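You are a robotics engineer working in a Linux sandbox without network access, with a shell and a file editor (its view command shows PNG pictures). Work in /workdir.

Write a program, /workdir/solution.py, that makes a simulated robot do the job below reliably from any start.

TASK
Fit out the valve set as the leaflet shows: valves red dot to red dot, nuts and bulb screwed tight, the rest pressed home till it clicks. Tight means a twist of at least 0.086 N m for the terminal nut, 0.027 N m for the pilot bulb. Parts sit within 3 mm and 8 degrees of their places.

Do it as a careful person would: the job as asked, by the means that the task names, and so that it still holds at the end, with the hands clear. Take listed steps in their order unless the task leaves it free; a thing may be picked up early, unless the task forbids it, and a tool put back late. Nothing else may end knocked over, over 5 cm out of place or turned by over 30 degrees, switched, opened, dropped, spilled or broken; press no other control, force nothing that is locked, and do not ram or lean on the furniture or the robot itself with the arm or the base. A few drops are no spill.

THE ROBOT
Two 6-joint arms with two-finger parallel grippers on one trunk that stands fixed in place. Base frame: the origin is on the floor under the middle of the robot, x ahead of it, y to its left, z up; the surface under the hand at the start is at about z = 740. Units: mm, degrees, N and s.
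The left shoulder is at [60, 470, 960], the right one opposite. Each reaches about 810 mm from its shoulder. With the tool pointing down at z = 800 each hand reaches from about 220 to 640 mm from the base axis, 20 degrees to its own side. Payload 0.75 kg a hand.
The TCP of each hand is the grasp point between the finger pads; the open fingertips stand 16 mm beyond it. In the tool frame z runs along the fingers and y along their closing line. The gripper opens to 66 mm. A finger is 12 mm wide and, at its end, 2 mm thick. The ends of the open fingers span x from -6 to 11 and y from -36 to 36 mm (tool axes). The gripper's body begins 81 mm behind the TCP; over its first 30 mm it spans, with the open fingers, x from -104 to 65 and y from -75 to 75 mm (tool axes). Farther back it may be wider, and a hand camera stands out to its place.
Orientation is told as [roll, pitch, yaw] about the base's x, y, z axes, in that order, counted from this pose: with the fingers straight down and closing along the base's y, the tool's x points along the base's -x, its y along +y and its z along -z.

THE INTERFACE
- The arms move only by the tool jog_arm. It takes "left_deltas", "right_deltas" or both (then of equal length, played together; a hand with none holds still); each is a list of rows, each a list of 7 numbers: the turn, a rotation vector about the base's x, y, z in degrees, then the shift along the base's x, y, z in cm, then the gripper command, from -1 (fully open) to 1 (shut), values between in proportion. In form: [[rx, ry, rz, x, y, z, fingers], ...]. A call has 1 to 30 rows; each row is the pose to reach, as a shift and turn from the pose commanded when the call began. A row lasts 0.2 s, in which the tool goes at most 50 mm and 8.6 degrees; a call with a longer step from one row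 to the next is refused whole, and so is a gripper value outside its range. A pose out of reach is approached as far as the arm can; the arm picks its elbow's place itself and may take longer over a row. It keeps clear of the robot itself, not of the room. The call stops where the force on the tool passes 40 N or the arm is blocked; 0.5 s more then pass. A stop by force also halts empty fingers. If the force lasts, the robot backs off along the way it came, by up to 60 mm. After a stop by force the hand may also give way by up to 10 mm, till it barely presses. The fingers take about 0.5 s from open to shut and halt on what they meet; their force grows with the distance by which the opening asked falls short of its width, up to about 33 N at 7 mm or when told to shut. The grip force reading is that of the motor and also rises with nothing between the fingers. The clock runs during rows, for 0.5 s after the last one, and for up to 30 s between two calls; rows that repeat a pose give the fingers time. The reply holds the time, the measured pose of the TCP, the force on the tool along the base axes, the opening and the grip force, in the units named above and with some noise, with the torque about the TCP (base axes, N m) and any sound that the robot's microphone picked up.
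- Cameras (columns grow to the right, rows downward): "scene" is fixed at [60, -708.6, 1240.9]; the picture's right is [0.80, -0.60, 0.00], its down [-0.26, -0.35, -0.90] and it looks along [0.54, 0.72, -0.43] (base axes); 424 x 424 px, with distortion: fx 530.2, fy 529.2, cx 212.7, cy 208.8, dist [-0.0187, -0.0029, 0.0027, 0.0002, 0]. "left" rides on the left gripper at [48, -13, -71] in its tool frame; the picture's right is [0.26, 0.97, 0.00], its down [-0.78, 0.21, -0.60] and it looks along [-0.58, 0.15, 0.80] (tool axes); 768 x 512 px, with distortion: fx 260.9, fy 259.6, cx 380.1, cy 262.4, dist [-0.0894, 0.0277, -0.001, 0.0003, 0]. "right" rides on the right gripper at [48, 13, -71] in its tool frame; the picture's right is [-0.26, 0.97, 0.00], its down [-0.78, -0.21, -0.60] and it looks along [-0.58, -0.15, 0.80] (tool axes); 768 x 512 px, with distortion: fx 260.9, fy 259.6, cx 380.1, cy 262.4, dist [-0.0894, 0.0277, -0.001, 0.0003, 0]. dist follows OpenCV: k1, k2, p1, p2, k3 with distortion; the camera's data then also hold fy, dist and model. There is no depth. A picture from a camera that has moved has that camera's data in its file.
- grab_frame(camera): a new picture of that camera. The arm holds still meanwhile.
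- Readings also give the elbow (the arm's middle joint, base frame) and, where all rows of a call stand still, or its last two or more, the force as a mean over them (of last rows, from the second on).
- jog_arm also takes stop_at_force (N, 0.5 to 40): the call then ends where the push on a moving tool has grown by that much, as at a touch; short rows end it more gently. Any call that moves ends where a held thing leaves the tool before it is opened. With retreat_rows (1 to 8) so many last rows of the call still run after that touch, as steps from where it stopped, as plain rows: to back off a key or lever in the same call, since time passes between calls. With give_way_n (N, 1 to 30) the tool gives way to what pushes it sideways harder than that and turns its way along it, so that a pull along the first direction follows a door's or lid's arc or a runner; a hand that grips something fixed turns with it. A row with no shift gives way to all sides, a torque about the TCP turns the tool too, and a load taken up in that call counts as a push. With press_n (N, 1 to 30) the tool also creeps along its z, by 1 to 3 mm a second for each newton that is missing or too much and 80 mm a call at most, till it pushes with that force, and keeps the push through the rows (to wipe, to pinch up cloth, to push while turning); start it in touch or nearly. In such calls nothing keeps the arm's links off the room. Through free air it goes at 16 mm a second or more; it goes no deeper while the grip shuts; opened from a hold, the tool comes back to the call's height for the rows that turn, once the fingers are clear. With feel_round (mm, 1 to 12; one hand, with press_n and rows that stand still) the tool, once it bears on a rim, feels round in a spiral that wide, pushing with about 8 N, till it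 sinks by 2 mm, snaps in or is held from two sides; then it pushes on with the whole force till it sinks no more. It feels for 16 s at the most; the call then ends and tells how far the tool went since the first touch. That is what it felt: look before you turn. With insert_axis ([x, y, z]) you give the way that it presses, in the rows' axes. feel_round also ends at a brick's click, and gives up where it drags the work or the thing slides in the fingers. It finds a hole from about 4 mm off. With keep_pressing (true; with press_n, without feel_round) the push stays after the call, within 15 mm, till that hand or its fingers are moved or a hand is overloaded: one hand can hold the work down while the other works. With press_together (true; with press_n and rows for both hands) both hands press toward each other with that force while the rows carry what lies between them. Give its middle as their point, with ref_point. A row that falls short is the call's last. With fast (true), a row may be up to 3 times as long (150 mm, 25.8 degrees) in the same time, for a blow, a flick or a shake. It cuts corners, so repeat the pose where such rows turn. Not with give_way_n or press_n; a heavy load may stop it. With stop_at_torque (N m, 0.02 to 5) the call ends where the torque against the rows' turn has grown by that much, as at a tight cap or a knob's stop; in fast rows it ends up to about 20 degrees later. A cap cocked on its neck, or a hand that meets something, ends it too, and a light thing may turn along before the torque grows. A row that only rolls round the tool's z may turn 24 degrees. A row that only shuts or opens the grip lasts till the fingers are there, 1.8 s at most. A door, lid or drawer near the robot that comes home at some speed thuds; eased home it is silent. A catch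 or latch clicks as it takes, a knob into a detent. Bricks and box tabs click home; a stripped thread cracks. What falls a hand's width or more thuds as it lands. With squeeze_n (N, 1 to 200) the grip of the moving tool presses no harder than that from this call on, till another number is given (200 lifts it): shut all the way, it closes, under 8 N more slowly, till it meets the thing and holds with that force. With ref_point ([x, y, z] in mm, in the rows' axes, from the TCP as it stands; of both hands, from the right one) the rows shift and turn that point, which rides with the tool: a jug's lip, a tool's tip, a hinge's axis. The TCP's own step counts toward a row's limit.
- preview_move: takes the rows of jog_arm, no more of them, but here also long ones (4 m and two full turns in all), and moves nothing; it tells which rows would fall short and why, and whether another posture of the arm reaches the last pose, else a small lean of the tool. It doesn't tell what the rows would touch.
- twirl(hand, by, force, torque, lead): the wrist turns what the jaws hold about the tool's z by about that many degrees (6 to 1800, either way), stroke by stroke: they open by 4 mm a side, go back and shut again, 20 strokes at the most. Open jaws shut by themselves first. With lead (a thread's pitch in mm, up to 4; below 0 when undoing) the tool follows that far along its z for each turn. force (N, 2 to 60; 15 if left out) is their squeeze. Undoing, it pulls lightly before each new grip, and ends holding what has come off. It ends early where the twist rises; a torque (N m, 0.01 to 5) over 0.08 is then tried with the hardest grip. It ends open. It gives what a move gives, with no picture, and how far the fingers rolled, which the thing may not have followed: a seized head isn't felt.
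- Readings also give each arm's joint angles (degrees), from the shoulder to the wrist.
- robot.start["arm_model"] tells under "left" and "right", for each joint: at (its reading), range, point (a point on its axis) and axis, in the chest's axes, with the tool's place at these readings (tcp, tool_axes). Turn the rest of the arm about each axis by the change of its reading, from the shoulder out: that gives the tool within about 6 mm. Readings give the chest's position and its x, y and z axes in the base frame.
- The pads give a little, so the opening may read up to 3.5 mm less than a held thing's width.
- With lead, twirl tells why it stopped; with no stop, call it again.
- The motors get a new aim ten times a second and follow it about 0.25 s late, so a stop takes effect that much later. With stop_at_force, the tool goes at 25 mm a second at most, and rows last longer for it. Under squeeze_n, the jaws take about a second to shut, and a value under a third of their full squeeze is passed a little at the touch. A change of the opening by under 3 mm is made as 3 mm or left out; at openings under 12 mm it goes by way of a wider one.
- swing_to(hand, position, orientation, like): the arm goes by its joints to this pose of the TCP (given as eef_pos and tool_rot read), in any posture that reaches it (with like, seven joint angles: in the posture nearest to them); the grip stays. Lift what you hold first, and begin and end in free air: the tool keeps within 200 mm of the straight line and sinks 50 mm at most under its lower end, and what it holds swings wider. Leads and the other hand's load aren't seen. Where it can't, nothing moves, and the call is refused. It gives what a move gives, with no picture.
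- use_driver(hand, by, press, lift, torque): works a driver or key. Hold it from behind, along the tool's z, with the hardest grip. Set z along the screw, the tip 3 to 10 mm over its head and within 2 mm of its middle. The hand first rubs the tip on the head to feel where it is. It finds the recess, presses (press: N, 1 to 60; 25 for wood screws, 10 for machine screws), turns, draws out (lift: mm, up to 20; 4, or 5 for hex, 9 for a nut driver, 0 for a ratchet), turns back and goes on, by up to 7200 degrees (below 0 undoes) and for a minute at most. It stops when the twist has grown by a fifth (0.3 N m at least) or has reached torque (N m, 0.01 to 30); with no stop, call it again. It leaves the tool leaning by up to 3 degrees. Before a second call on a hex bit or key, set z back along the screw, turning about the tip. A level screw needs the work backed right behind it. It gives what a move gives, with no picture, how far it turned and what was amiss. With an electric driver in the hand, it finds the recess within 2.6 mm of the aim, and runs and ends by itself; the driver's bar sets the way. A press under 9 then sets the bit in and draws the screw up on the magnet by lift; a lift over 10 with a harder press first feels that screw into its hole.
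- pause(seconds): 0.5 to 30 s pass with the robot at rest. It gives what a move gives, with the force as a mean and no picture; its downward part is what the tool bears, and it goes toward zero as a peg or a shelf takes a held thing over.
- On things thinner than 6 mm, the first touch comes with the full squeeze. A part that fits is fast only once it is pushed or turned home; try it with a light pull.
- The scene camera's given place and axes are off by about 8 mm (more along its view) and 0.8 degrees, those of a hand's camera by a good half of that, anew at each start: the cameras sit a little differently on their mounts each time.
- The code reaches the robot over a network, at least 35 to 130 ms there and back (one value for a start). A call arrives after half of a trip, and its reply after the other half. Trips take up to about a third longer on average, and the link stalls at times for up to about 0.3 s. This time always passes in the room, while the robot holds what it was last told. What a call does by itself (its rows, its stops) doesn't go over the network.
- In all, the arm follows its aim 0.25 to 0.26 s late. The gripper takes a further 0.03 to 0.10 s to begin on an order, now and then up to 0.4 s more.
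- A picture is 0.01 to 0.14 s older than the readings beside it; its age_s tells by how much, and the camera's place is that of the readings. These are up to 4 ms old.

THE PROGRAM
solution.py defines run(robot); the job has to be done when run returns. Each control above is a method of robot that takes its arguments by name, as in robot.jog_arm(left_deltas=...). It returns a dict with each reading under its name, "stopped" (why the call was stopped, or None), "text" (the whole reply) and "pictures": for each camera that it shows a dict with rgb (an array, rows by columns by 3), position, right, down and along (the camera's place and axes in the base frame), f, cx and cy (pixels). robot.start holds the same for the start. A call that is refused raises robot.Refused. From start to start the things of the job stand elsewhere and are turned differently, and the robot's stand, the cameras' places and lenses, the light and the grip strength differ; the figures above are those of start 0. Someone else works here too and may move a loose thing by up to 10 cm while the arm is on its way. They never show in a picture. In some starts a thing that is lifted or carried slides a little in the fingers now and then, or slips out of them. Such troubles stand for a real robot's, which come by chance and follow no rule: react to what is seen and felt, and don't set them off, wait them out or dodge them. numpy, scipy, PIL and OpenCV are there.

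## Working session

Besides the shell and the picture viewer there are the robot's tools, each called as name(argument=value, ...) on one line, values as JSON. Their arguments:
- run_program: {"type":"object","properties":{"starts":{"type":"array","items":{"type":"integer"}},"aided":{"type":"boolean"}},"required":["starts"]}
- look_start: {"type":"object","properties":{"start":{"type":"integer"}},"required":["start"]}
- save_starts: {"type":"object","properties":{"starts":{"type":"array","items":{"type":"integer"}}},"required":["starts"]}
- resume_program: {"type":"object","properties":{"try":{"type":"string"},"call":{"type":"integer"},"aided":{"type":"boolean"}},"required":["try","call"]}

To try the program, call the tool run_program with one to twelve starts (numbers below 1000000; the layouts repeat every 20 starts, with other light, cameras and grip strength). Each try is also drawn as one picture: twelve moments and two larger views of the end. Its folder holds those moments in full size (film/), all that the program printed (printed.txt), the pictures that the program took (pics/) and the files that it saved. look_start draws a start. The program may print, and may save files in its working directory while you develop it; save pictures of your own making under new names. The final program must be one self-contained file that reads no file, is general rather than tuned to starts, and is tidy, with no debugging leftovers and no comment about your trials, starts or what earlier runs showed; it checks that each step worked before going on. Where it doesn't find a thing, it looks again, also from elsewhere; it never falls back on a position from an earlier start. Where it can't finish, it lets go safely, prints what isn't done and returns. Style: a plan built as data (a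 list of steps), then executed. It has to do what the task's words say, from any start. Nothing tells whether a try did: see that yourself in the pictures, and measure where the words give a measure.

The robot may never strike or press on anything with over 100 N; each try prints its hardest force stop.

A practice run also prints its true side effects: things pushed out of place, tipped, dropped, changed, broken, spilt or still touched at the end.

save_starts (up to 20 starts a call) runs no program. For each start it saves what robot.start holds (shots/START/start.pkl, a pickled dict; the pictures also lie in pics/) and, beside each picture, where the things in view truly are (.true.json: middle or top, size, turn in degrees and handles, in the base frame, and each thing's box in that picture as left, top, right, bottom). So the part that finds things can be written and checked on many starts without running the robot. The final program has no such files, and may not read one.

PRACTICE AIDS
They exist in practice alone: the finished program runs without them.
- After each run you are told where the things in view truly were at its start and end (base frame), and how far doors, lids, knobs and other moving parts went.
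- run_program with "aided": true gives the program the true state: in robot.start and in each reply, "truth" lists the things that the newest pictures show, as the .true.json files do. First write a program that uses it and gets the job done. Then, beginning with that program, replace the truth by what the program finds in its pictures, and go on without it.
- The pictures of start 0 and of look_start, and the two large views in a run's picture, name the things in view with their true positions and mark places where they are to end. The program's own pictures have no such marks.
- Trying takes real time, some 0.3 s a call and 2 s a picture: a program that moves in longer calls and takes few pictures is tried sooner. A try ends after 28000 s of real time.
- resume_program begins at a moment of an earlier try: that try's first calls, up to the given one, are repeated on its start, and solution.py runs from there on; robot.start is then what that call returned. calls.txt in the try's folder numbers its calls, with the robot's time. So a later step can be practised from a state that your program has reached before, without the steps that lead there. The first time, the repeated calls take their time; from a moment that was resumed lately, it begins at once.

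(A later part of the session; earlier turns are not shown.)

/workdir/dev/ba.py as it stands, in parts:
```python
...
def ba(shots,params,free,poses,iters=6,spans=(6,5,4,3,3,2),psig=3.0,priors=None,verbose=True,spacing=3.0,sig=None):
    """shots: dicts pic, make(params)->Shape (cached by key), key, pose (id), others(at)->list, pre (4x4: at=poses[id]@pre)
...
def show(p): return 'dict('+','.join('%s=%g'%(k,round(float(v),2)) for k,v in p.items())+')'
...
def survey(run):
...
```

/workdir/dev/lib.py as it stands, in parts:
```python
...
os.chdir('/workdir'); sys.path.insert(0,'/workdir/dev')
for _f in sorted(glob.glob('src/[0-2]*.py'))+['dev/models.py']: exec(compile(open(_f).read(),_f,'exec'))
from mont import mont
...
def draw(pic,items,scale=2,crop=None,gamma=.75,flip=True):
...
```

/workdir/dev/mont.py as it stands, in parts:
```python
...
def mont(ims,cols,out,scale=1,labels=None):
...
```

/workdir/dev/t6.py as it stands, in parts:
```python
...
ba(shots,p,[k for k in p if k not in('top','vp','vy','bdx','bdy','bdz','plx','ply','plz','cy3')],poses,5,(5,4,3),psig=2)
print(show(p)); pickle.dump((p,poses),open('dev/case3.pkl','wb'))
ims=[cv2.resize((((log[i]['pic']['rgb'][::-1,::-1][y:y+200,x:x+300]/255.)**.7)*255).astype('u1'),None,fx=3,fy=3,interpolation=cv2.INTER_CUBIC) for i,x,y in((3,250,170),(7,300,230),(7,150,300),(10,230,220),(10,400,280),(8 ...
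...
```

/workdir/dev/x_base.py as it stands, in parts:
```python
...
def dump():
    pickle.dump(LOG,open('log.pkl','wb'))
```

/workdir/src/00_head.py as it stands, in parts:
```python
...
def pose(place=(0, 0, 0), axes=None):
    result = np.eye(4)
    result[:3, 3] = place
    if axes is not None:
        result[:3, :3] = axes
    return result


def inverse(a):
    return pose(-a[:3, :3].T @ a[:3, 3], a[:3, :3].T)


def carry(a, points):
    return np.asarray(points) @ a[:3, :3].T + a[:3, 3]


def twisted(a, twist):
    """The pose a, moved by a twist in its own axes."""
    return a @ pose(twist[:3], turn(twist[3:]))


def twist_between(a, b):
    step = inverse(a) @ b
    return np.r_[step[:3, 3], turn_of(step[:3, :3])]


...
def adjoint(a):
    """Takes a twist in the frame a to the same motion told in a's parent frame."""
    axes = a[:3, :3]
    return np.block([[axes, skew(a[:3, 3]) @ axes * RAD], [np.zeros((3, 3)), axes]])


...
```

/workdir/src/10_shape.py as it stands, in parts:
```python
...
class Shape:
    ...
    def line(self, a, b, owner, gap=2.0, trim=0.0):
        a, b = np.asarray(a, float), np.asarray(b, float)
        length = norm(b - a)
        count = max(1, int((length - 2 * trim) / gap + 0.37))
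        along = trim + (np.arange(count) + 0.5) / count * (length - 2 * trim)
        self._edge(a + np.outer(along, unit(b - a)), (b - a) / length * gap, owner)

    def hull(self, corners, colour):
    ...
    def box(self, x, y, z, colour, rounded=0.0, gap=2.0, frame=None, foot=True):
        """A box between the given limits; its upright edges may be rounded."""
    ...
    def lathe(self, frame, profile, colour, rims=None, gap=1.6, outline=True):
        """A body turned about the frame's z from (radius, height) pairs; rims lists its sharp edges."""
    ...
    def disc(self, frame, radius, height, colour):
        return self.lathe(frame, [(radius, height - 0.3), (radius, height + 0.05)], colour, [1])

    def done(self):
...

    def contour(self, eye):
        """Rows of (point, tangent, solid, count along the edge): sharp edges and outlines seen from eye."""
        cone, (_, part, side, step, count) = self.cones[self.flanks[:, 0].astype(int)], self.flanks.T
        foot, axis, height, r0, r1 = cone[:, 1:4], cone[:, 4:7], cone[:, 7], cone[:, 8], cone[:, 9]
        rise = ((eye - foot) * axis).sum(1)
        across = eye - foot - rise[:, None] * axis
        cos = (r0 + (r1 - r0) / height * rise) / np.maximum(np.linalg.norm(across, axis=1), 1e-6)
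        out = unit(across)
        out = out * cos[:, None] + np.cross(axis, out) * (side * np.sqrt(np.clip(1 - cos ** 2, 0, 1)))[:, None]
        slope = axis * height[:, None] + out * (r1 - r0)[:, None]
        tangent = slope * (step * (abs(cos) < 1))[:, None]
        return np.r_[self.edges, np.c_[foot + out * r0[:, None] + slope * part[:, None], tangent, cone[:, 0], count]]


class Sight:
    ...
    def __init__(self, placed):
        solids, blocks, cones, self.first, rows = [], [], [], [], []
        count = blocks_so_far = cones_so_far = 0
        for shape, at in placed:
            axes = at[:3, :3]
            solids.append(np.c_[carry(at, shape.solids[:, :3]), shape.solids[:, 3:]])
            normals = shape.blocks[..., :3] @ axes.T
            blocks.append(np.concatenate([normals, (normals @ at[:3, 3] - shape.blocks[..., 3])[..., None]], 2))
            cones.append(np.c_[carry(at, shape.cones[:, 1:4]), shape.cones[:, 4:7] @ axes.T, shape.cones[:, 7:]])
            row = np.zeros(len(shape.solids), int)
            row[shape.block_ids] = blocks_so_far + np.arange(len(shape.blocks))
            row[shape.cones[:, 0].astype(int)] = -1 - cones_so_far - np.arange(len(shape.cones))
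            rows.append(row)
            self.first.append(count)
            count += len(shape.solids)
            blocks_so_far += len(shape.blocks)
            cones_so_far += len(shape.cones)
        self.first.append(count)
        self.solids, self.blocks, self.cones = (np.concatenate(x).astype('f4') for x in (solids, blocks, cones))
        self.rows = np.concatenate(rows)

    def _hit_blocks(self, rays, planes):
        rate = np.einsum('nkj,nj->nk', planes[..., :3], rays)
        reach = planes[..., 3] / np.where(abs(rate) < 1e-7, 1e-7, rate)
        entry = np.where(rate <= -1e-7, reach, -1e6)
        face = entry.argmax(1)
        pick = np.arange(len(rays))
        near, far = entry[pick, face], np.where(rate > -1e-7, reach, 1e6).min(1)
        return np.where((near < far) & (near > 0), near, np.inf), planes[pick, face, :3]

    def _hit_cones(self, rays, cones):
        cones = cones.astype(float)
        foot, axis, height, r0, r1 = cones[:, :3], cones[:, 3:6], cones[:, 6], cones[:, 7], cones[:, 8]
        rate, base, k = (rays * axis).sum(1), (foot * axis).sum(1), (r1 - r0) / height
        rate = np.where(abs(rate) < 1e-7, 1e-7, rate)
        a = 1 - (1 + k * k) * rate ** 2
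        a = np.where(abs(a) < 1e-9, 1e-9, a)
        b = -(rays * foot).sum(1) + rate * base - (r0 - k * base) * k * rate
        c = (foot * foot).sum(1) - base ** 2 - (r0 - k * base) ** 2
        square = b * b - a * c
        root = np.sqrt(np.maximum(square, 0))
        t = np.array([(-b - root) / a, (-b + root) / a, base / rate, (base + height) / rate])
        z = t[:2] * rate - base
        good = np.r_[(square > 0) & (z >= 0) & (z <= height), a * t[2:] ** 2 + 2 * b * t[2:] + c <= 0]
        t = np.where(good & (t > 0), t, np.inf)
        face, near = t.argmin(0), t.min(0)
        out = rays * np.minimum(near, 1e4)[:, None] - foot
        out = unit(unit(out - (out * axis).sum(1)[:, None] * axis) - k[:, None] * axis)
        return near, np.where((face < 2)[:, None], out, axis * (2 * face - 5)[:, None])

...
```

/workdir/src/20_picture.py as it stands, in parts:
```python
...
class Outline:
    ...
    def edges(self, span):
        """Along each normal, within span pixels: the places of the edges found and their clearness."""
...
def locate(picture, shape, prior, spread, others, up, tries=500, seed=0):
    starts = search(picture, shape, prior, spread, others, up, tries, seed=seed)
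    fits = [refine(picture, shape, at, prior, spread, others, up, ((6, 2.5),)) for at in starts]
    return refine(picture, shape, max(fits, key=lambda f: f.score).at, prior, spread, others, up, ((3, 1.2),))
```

View /workdir/v.png

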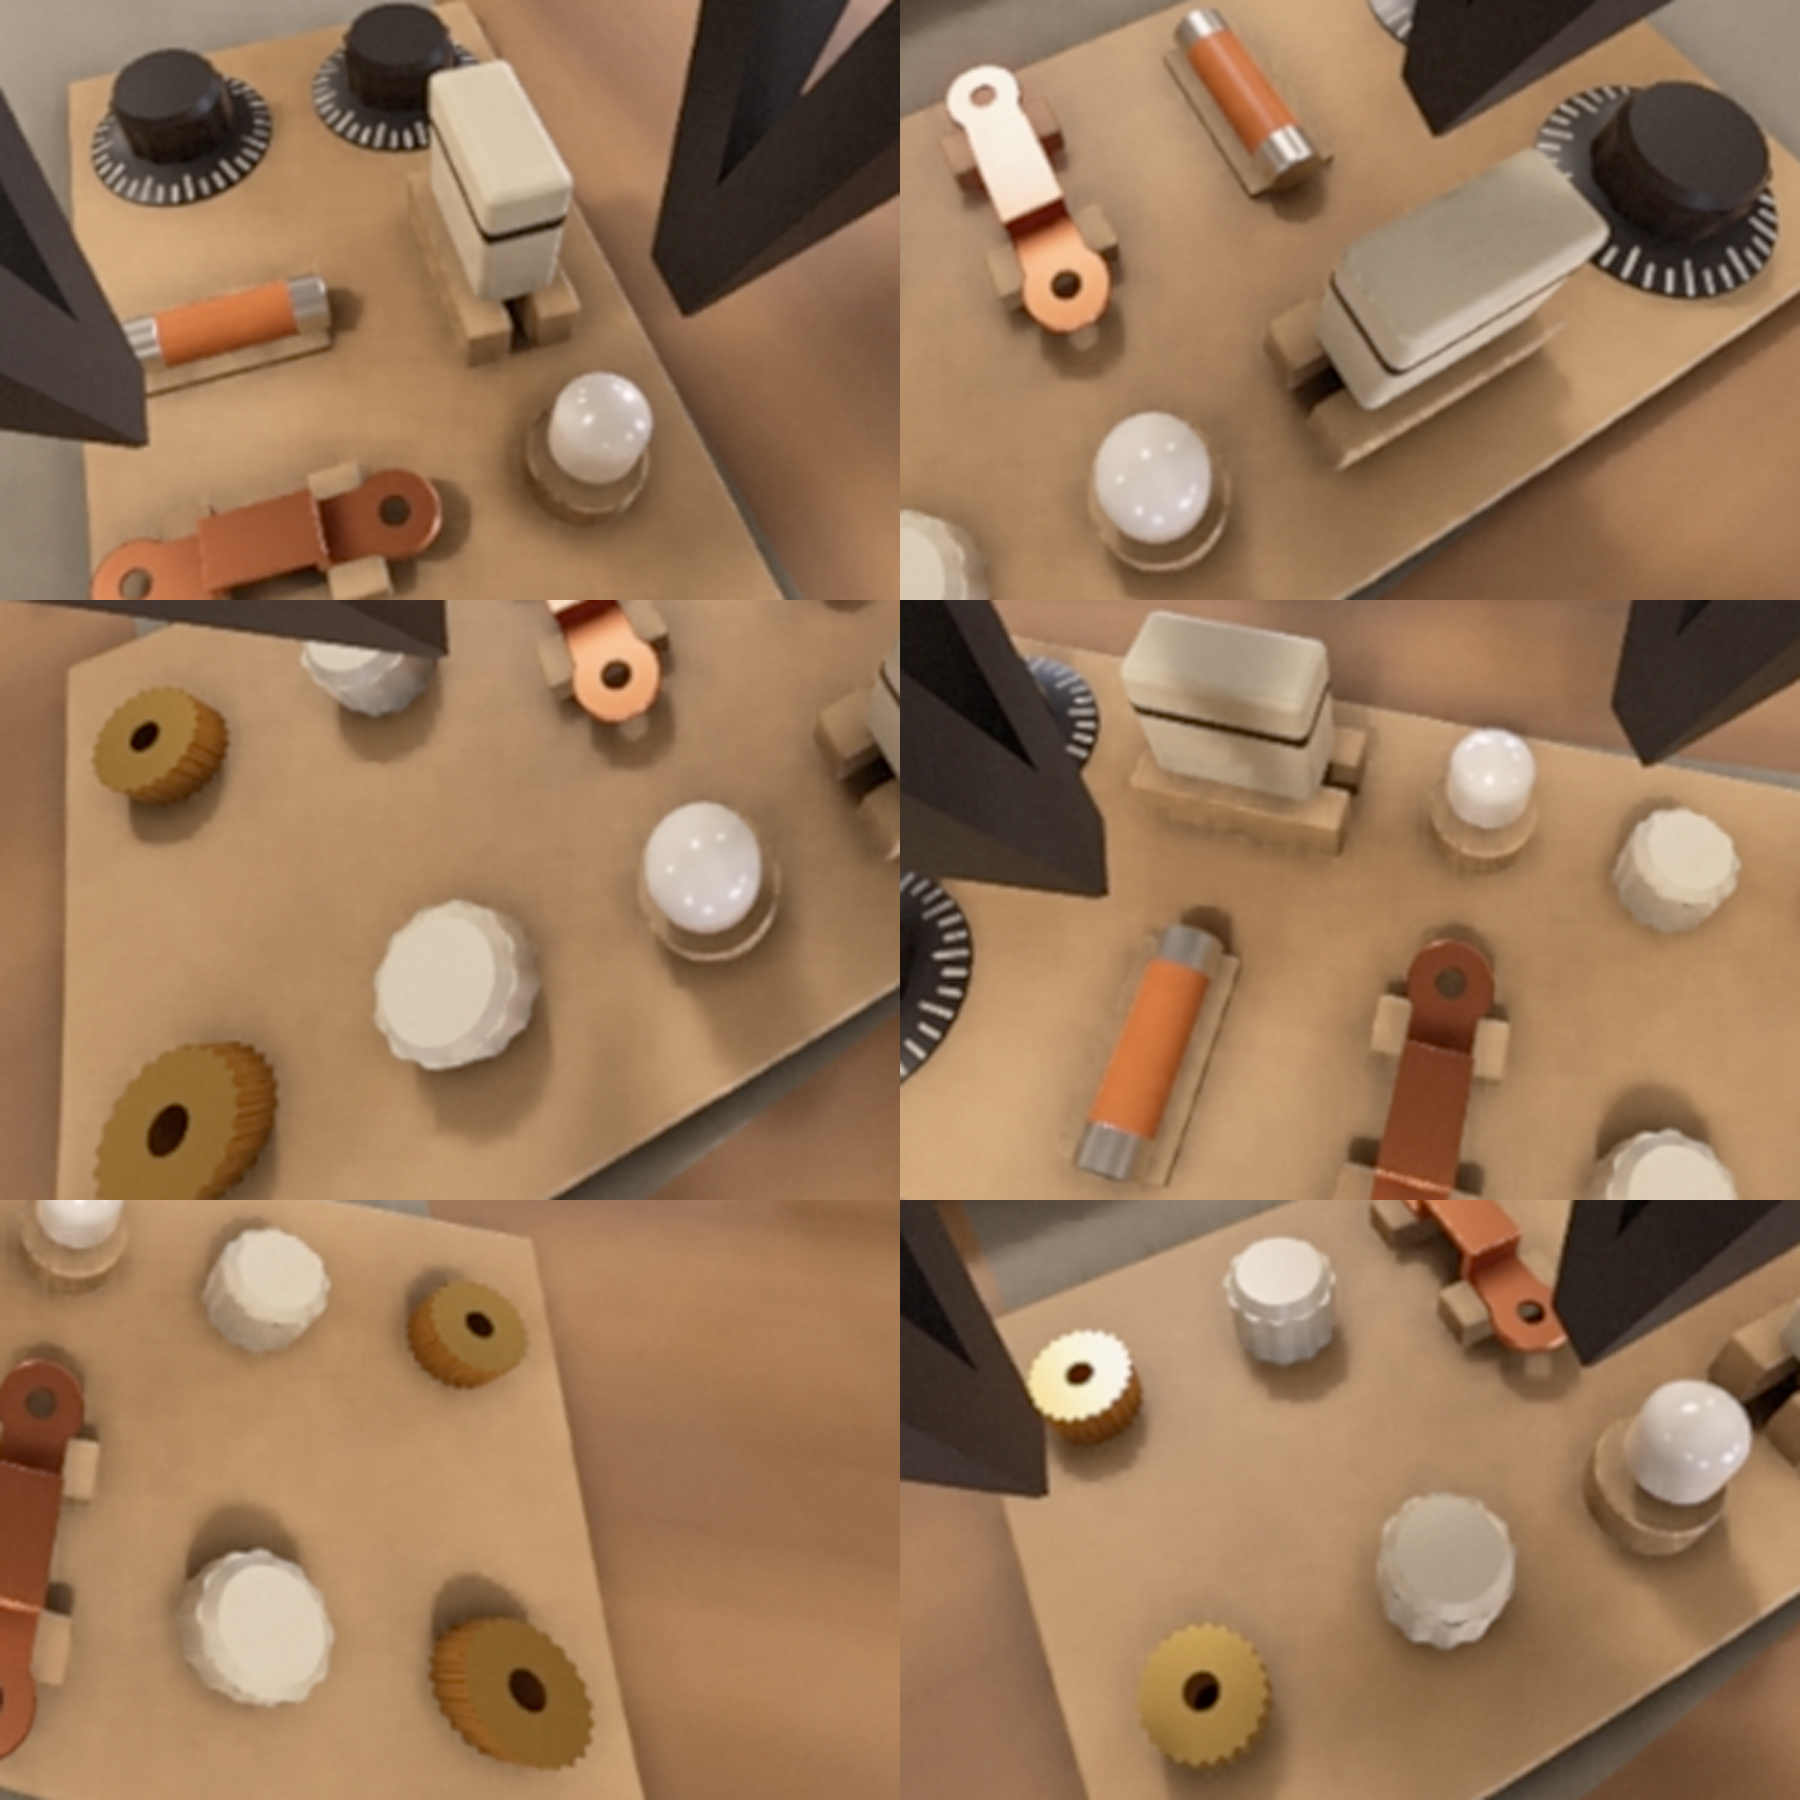

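View /workdir/v2.png

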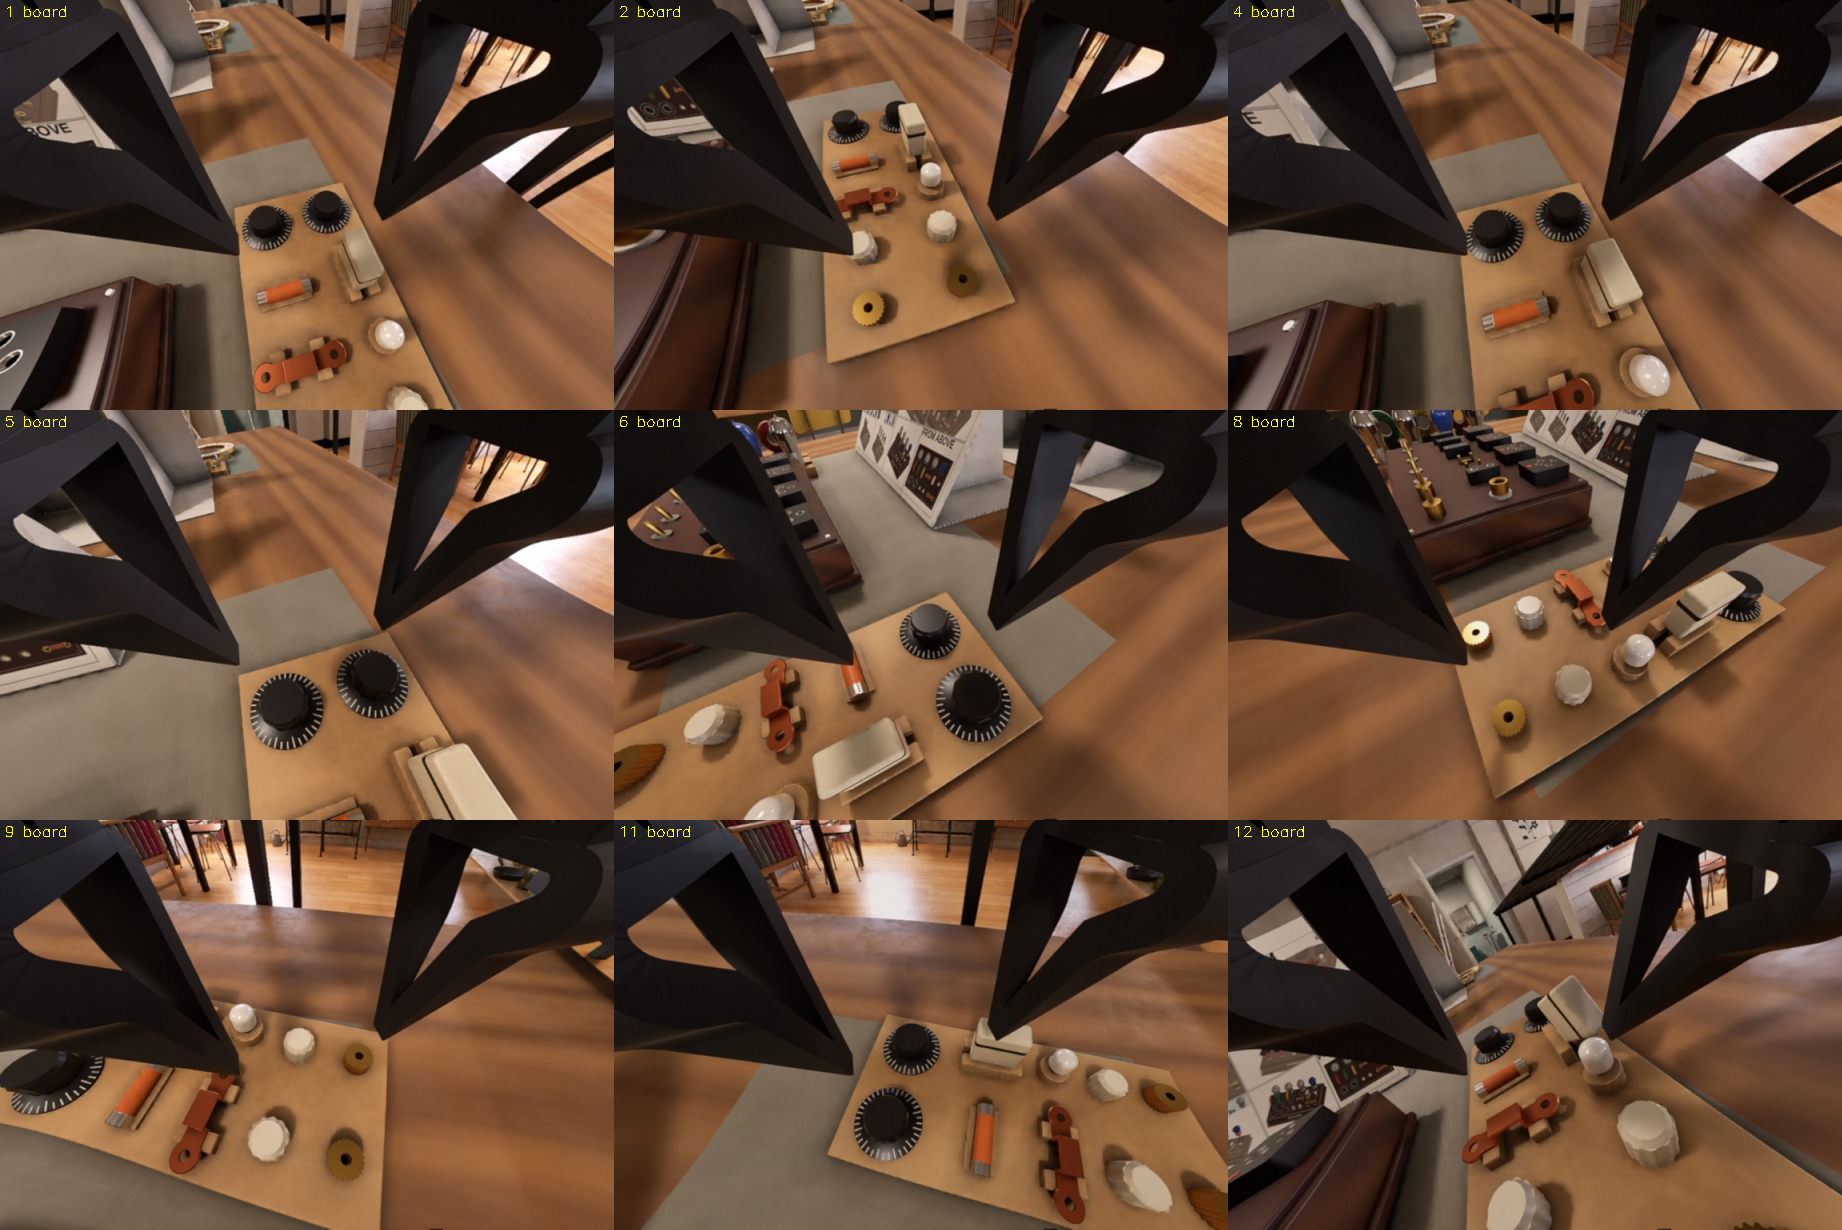

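```bash
cd /workdir && python3 - <<'E'
s=open('src/10_shape.py').read()
s=s.replace('''    def contour(self, eye):''','''    @staticmethod
    def joined(placed):
        """One shape out of (shape, pose) pairs; starts tells where each one's solids begin."""
        whole, solids, cones = Shape(), 0, 0
        whole.block_ids, whole.starts = [], []
        for shape, at in placed:
            axes = at[:3, :3].T
            normals = shape.blocks[..., :3] @ axes
            whole.solids.append(np.c_[carry(at, shape.solids[:, :3]), shape.solids[:, 3:]])
            whole.blocks.append(np.concatenate([normals, (shape.blocks[..., 3] - normals @ at[:3, 3])[..., None]], 2))
            whole.block_ids.append(shape.block_ids + solids)
            whole.cones.append(np.c_[shape.cones[:, 0] + solids, carry(at, shape.cones[:, 1:4]),
                                     shape.cones[:, 4:7] @ axes, shape.cones[:, 7:]])
            whole.edges.append(np.c_[carry(at, shape.edges[:, :3]), shape.edges[:, 3:6] @ axes,
                                     shape.edges[:, 6] + solids, shape.edges[:, 7]])
            whole.flanks.append(shape.flanks + [cones, 0, 0, 0, 0])
            whole.starts.append(solids)
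            solids, cones = solids + len(shape.solids), cones + len(shape.cones)
        for name in ('solids', 'blocks', 'block_ids', 'cones', 'edges', 'flanks'):
            setattr(whole, name, np.concatenate(getattr(whole, name)))
        return whole

    def contour(self, eye):''')
a=s.index("        solids, blocks, cones, self.first, rows = [], [], [], [], []"); b=s.index("    def _hit_blocks")
s=s[:a]+'''        whole = Shape.joined(placed, edges=False)
        self.first = whole.starts + [len(whole.solids)]
        self.solids, self.cones = whole.solids.astype('f4'), whole.cones[:, 1:]
        self.blocks = (whole.blocks * [1, 1, 1, -1]).astype('f4')
        self.rows = np.zeros(len(self.solids), int)
        self.rows[whole.block_ids] = np.arange(len(self.blocks))
        self.rows[whole.cones[:, 0].astype(int)] = -1 - np.arange(len(self.cones))

'''+s[b:]
s=s.replace("def joined(placed):","def joined(placed, edges=True):")
s=s.replace('''            whole.edges.append(np.c_[carry(at, shape.edges[:, :3]), shape.edges[:, 3:6] @ axes,
                                     shape.edges[:, 6] + solids, shape.edges[:, 7]])''','''            rows = shape.edges if edges else shape.edges[:0]
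            whole.edges.append(np.c_[carry(at, rows[:, :3]), rows[:, 3:6] @ axes, rows[:, 6] + solids, rows[:, 7]])''')
s=s.replace("        cones = cones.astype(float)\n","")
open('src/10_shape.py','w').write(s)
import re,pickle
p,_=pickle.load(open('dev/case3.pkl','rb'))
s=open('dev/models.py').read()
a=s.index('CASE=dict('); b=s.index('def case_shape')
s=s[:a]+'CASE=dict('+','.join('%s=%g'%(k,round(float(v),2)) for k,v in p.items())+')\n'+s[b:]
s+='''
PART=dict(wr=24,wz0=1.5,wr1=14,wz1=5,wh0=13,wh1=12.5,wz2=18,wr3=11,wz3=20, kr=10,kr1=10,kz1=14.5,kr2=8.3,kz2=17, nr=9.2,nh=2.7,nz=11,
  br=7.5,bz0=12,bz1=24,bd=7.5,bcr=4.7, cw=8,cl=17,cz0=11,cz1=46,cb0=35,cb1=37,cpr=2, rr=5.7,rcr=6,rl=21,rcl=14,
  sr=8,sh=3,st=1.5,sw=6.5,sx0=12,sx1=10,sz=9)
def wheel_shape(p):
    g=type('o',(),p); return Shape().lathe((0,0),[(g.wr,0),(g.wr,g.wz0),(g.wr1,g.wz1),(g.wh0,g.wz1),(g.wh1,g.wz2),(g.wr3,g.wz3)],BLACK,[0,5]).done()
def knob_shape(p):
    g=type('o',(),p); return Shape().lathe((0,0),[(g.kr,0),(g.kr1,g.kz1),(g.kr2,g.kz2)],IVORY,[0,1,2]).done()
def nut_shape(p):
    g=type('o',(),p); return Shape().lathe((0,0),[(g.nr,0),(g.nr,g.nz)],BRASS).disc((0,0),g.nh,g.nz,HOLE).done()
def bulb_shape(p):
    g=type('o',(),p); s=Shape().lathe((0,0),[(g.bcr,0),(g.bcr,g.bz0)],BRASS,[0])
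    return s.lathe((0,0),[(g.br,g.bz0)]+[(g.br*np.cos(a),g.bz1+g.bd*np.sin(a)) for a in np.radians([0,20,40,60,80])],OPAL,[0,2,3,4]).done()
def condenser_shape(p):
    g=type('o',(),p); s=Shape()
    s.box((-g.cw,g.cw),(-g.cl,g.cl),(g.cz0,g.cz1),IVORY,rounded=2).box((-g.cw-.1,g.cw+.1),(-g.cl-.1,g.cl+.1),(g.cb0,g.cb1),BLACK,rounded=2)
    for y in(-9,9): s.lathe((0,y),[(g.cpr,0),(g.cpr,g.cz0)],NICKEL,[0])
    return s.done()
def resistor_shape(p):
    g=type('o',(),p); f=pose((0,0,6),ry(90)); s=Shape()
    return s.lathe(f,[(g.rr,-g.rcl),(g.rr,g.rcl)],ORANGE,[]).lathe(f,[(g.rcr,-g.rl),(g.rcr,-g.rcl)],NICKEL).lathe(f,[(g.rcr,g.rcl),(g.rcr,g.rl)],NICKEL).done()
def strap_shape(p):
    g=type('o',(),p); s=Shape()
    s.box((-g.sx1,g.sx1),(-g.sw,g.sw),(g.sz-g.st,g.sz),COPPER)
    for d in(-1,1):
        s.lathe((23*d,0),[(g.sr,0),(g.sr,g.st)],COPPER).disc((23*d,0),g.sh,g.st,(90,65,45,.3))
        s.box(sorted((d*g.sx0,d*20)),(-g.sw,g.sw),(0,g.st),COPPER)
        o=s.hull([(d*x,y,z) for x,z in((g.sx0,g.st),(g.sx0-g.st,0),(g.sx1,g.sz),(g.sx1-g.st,g.sz-g.st)) for y in(-g.sw,g.sw)],COPPER)
        for y in(-g.sw,g.sw): s.line((d*g.sx0,y,g.st),(d*g.sx1,y,g.sz),o)
    return s.done()
BOARD=dict(x0=-60,x1=60,y0=-125,y1=125,wy=95,ky=-59,ny=-100,wx=30,kx=30,nx=30,sx=-26,sy=-19,szz=16,rx=-26,ry=31,cx=32,cy=31,czz=10,bx=32,by=-19,bzz=8,colr=10,colz=18,
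  stw=11,sti=2.5,stl=22,stz=21,ssx0=11,ssx1=19,ssy=12,ssz=19,rw=8,rwl=17,rwz=11)
def board_only(p):
    g=type('o',(),p); s=Shape().box((g.x0,g.x1),(g.y0,g.y1),(0,8),BEECH,gap=4)
    s.lathe((g.bx,g.by),[(g.colr,8),(g.colr,g.colz)],BEECH,[1])
    for d in(-1,1):
        s.box(sorted((g.cx+d*g.sti,g.cx+d*g.stw)),(g.cy-g.stl,g.cy+g.stl),(8,g.stz),BEECH,gap=4)
        for e in(-1,1): s.box(sorted((g.sx+d*g.ssx0,g.sx+d*g.ssx1)),sorted((g.sy+e*7.2,g.sy+e*g.ssy)),(8,g.ssz),BEECH,gap=4,foot=False)
        s.box((g.rx-g.rwl,g.rx+g.rwl),sorted((g.ry+d*5,g.ry+d*g.rw)),(8,g.rwz),BEECH,gap=4,foot=False)
    return s.done()
def board_shape(p):
    g=type('o',(),p); pl=[(board_only(p),pose())]
    for f,x,y in((wheel_shape,g.wx,g.wy),(knob_shape,g.kx,g.ky),(nut_shape,g.nx,g.ny)):
        S=f(p); pl+=[(S,pose((d*x,y,8))) for d in(-1,1)]
    pl+=[(strap_shape(p),pose((g.sx,g.sy,g.szz))),(resistor_shape(p),pose((g.rx,g.ry,8))),(condenser_shape(p),pose((g.cx,g.cy,g.czz))),(bulb_shape(p),pose((g.bx,g.by,g.bzz)))]
    return Shape.joined(pl)
'''
open('dev/models.py','w').write(s)
E
cd dev; cat > t7.py <<'E'
from ba import *
log=survey('runs/005_start14'); p={**PART,**BOARD}
S=board_shape(p); W=pose((500,-240,740),rz(-94))@pose((26,19,0)); shots=[];poses={}
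for i in range(12):
    e=log[i]; pic=e['P']; at=inverse(twisted(e['tool'],[6,-5,0,-2,-1.5,4.3])@inverse(e['toolincam']))@W; up=pic.told[2,:3]
    sp=adjoint(inverse(at)@e['toolincam'])@np.diag([6,6,6,2,2,2])
    f=locate(pic,S,at,sp,e['others'],up,tries=3000); print(i,'%.2f'%f.support,f.count,twist_between(e['tool'],W@inverse(f.at)@e['toolincam']))
    poses[i]=f.at; shots.append(dict(pic=pic,key=0,make=board_shape,pose=i,others=lambda at,e=e:e['others']))
ba(shots,p,[k for k in p if k not in('wy','ny','wx','czz','bzz')],poses,8,(8,8,6,5,4,3),psig=1.5)
print(show(p)); print([round(s['fit'].support,2) for s in shots]); pickle.dump((p,poses),open('dev/board1.pkl','wb'))
mont([draw(shots[i]['pic'],[(shots[i]['fit'],(0,255,0))],2.8,(130,200,560,290),.7) for i in(7,10)],1,'v.png')
E
time python3 t7.py
```

```text
0 0.48 733 [-1.01 -0.57 -1.29 -1.88  0.3   5.5 ]
1 0.39 799 [-1.57  0.33 -0.89 -1.59  0.78  5.64]
2 0.46 865 [ 0.28  1.14 -1.7  -1.5  -0.    5.91]
3 0.41 959 [ 0.13  0.58 -1.63 -1.59  0.04  5.87]
4 0.40 639 [-1.98 -0.83 -0.87 -2.07  1.24  5.91]
5 0.49 436 [-1.08  0.28 -0.17 -1.19  1.13  5.46]
6 0.40 926 [-0.17  0.91 -0.76  0.13 -1.16  5.44]
7 0.42 1036 [ 0.4  -0.25 -0.7  -0.41 -2.01  5.66]
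8 0.45 940 [-0.98 -0.06 -0.96 -0.28 -1.3   5.8 ]
9 0.43 905 [ 1.5   1.12 -1.28 -0.71  1.17  5.94]
10 0.41 1178 [ 1.14  0.49 -1.14 -0.97  0.98  5.72]
11 0.40 1228 [ 0.96 -0.19 -0.67 -0.91  0.9   5.49]
it 0 rms 0.409 support 0.550 step 3.24
it 1 rms 0.395 support 0.573 step 2.81
it 2 rms 0.387 support 0.579 step 1.59
it 3 rms 0.383 support 0.580 step 1.95
it 4 rms 0.381 support 0.579 step 1.57
it 5 rms 0.376 support 0.581 step 0.70
it 6 rms 0.376 support 0.581 step 0.23
it 7 rms 0.375 support 0.581 step 0.10
wr=24.29, wz0=1.50(1.5), wr1=14.00(1.5), wz1=5.04(1.5), wh0=14.43, wh1=14.08, wz2=16.63(0.5), wr3=12.44, wz3=19.54, kr=10.35, kr1=10.36, kz1=14.08, kr2=8.03, kz2=17.33, nr=9.34, nh=2.66, nz=11.15, br=8.38, bz0=17.21, bz1=23.17(0.2), bd=9.86(0.2), bcr=5.01, cw=8.07, cl=17.14, cz0=13.48(0.2), cz1=44.65, cb0=33.19, cb1=36.66, cpr=-0.81(0.2), rr=6.18, rcr=5.81, rl=21.14, rcl=13.90, sr=8.13, sh=2.73, st=0.12, sw=6.25, sx0=9.59, sx1=9.97, sz=7.21, x0=-59.79, x1=60.02, y0=-121.71, y1=127.28, ky=-59.03, kx=29.95, nx=29.99, sx=-26.04, sy=-19.03, szz=17.27, rx=-25.83, ry=30.55, cx=32.16, cy=31.17, bx=34.04, by=-19.06, colr=11.09, colz=17.43(0.2), stw=12.22, sti=3.20, stl=23.05, stz=21.26, ssx0=9.16, ssx1=18.79, ssy=11.83, ssz=15.79, rw=9.04, rwl=19.45(0.2), rwz=10.21
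dict(wr=24.29,wz0=1.5,wr1=14,wz1=5.04,wh0=14.43,wh1=14.08,wz2=16.63,wr3=12.44,wz3=19.54,kr=10.35,kr1=10.36,kz1=14.08,kr2=8.03,kz2=17.33,nr=9.34,nh=2.66,nz=11.15,br=8.38,bz0=17.21,bz1=23.17,bd=9.86,bcr=5.01,cw=8.07,cl=17.14,cz0=13.48,cz1=44.65,cb0=33.19,cb1=36.66,cpr=-0.81,rr=6.18,rcr=5.81,rl=21.14,rcl=13.9,sr=8.13,sh=2.73,st=0.12,sw=6.25,sx0=9.59,sx1=9.97,sz=7.21,x0=-59.79,x1=60.02,y0=-121.71,y1=127.28,wy=95,ky=-59.03,ny=-100,wx=30,kx=29.95,nx=29.99,sx=-26.04,sy=-19.03,szz=17.27,rx=-25.83,ry=30.55,cx=32.16,cy=31.17,czz=10,bx=34.04,by=-19.06,bzz=8,colr=11.09,colz=17.43,stw=12.22,sti=3.2,stl=23.05,stz=21.26,ssx0=9.16,ssx1=18.79,ssy=11.83,ssz=15.79,rw=9.04,rwl=19.45,rwz=10.21)
[0.58, 0.57, 0.61, 0.61, 0.62, 0.64, 0.59, 0.56, 0.59, 0.61, 0.57, 0.57]
real	0m16.282s
user	0m22.075s
sys	0m0.592s
```

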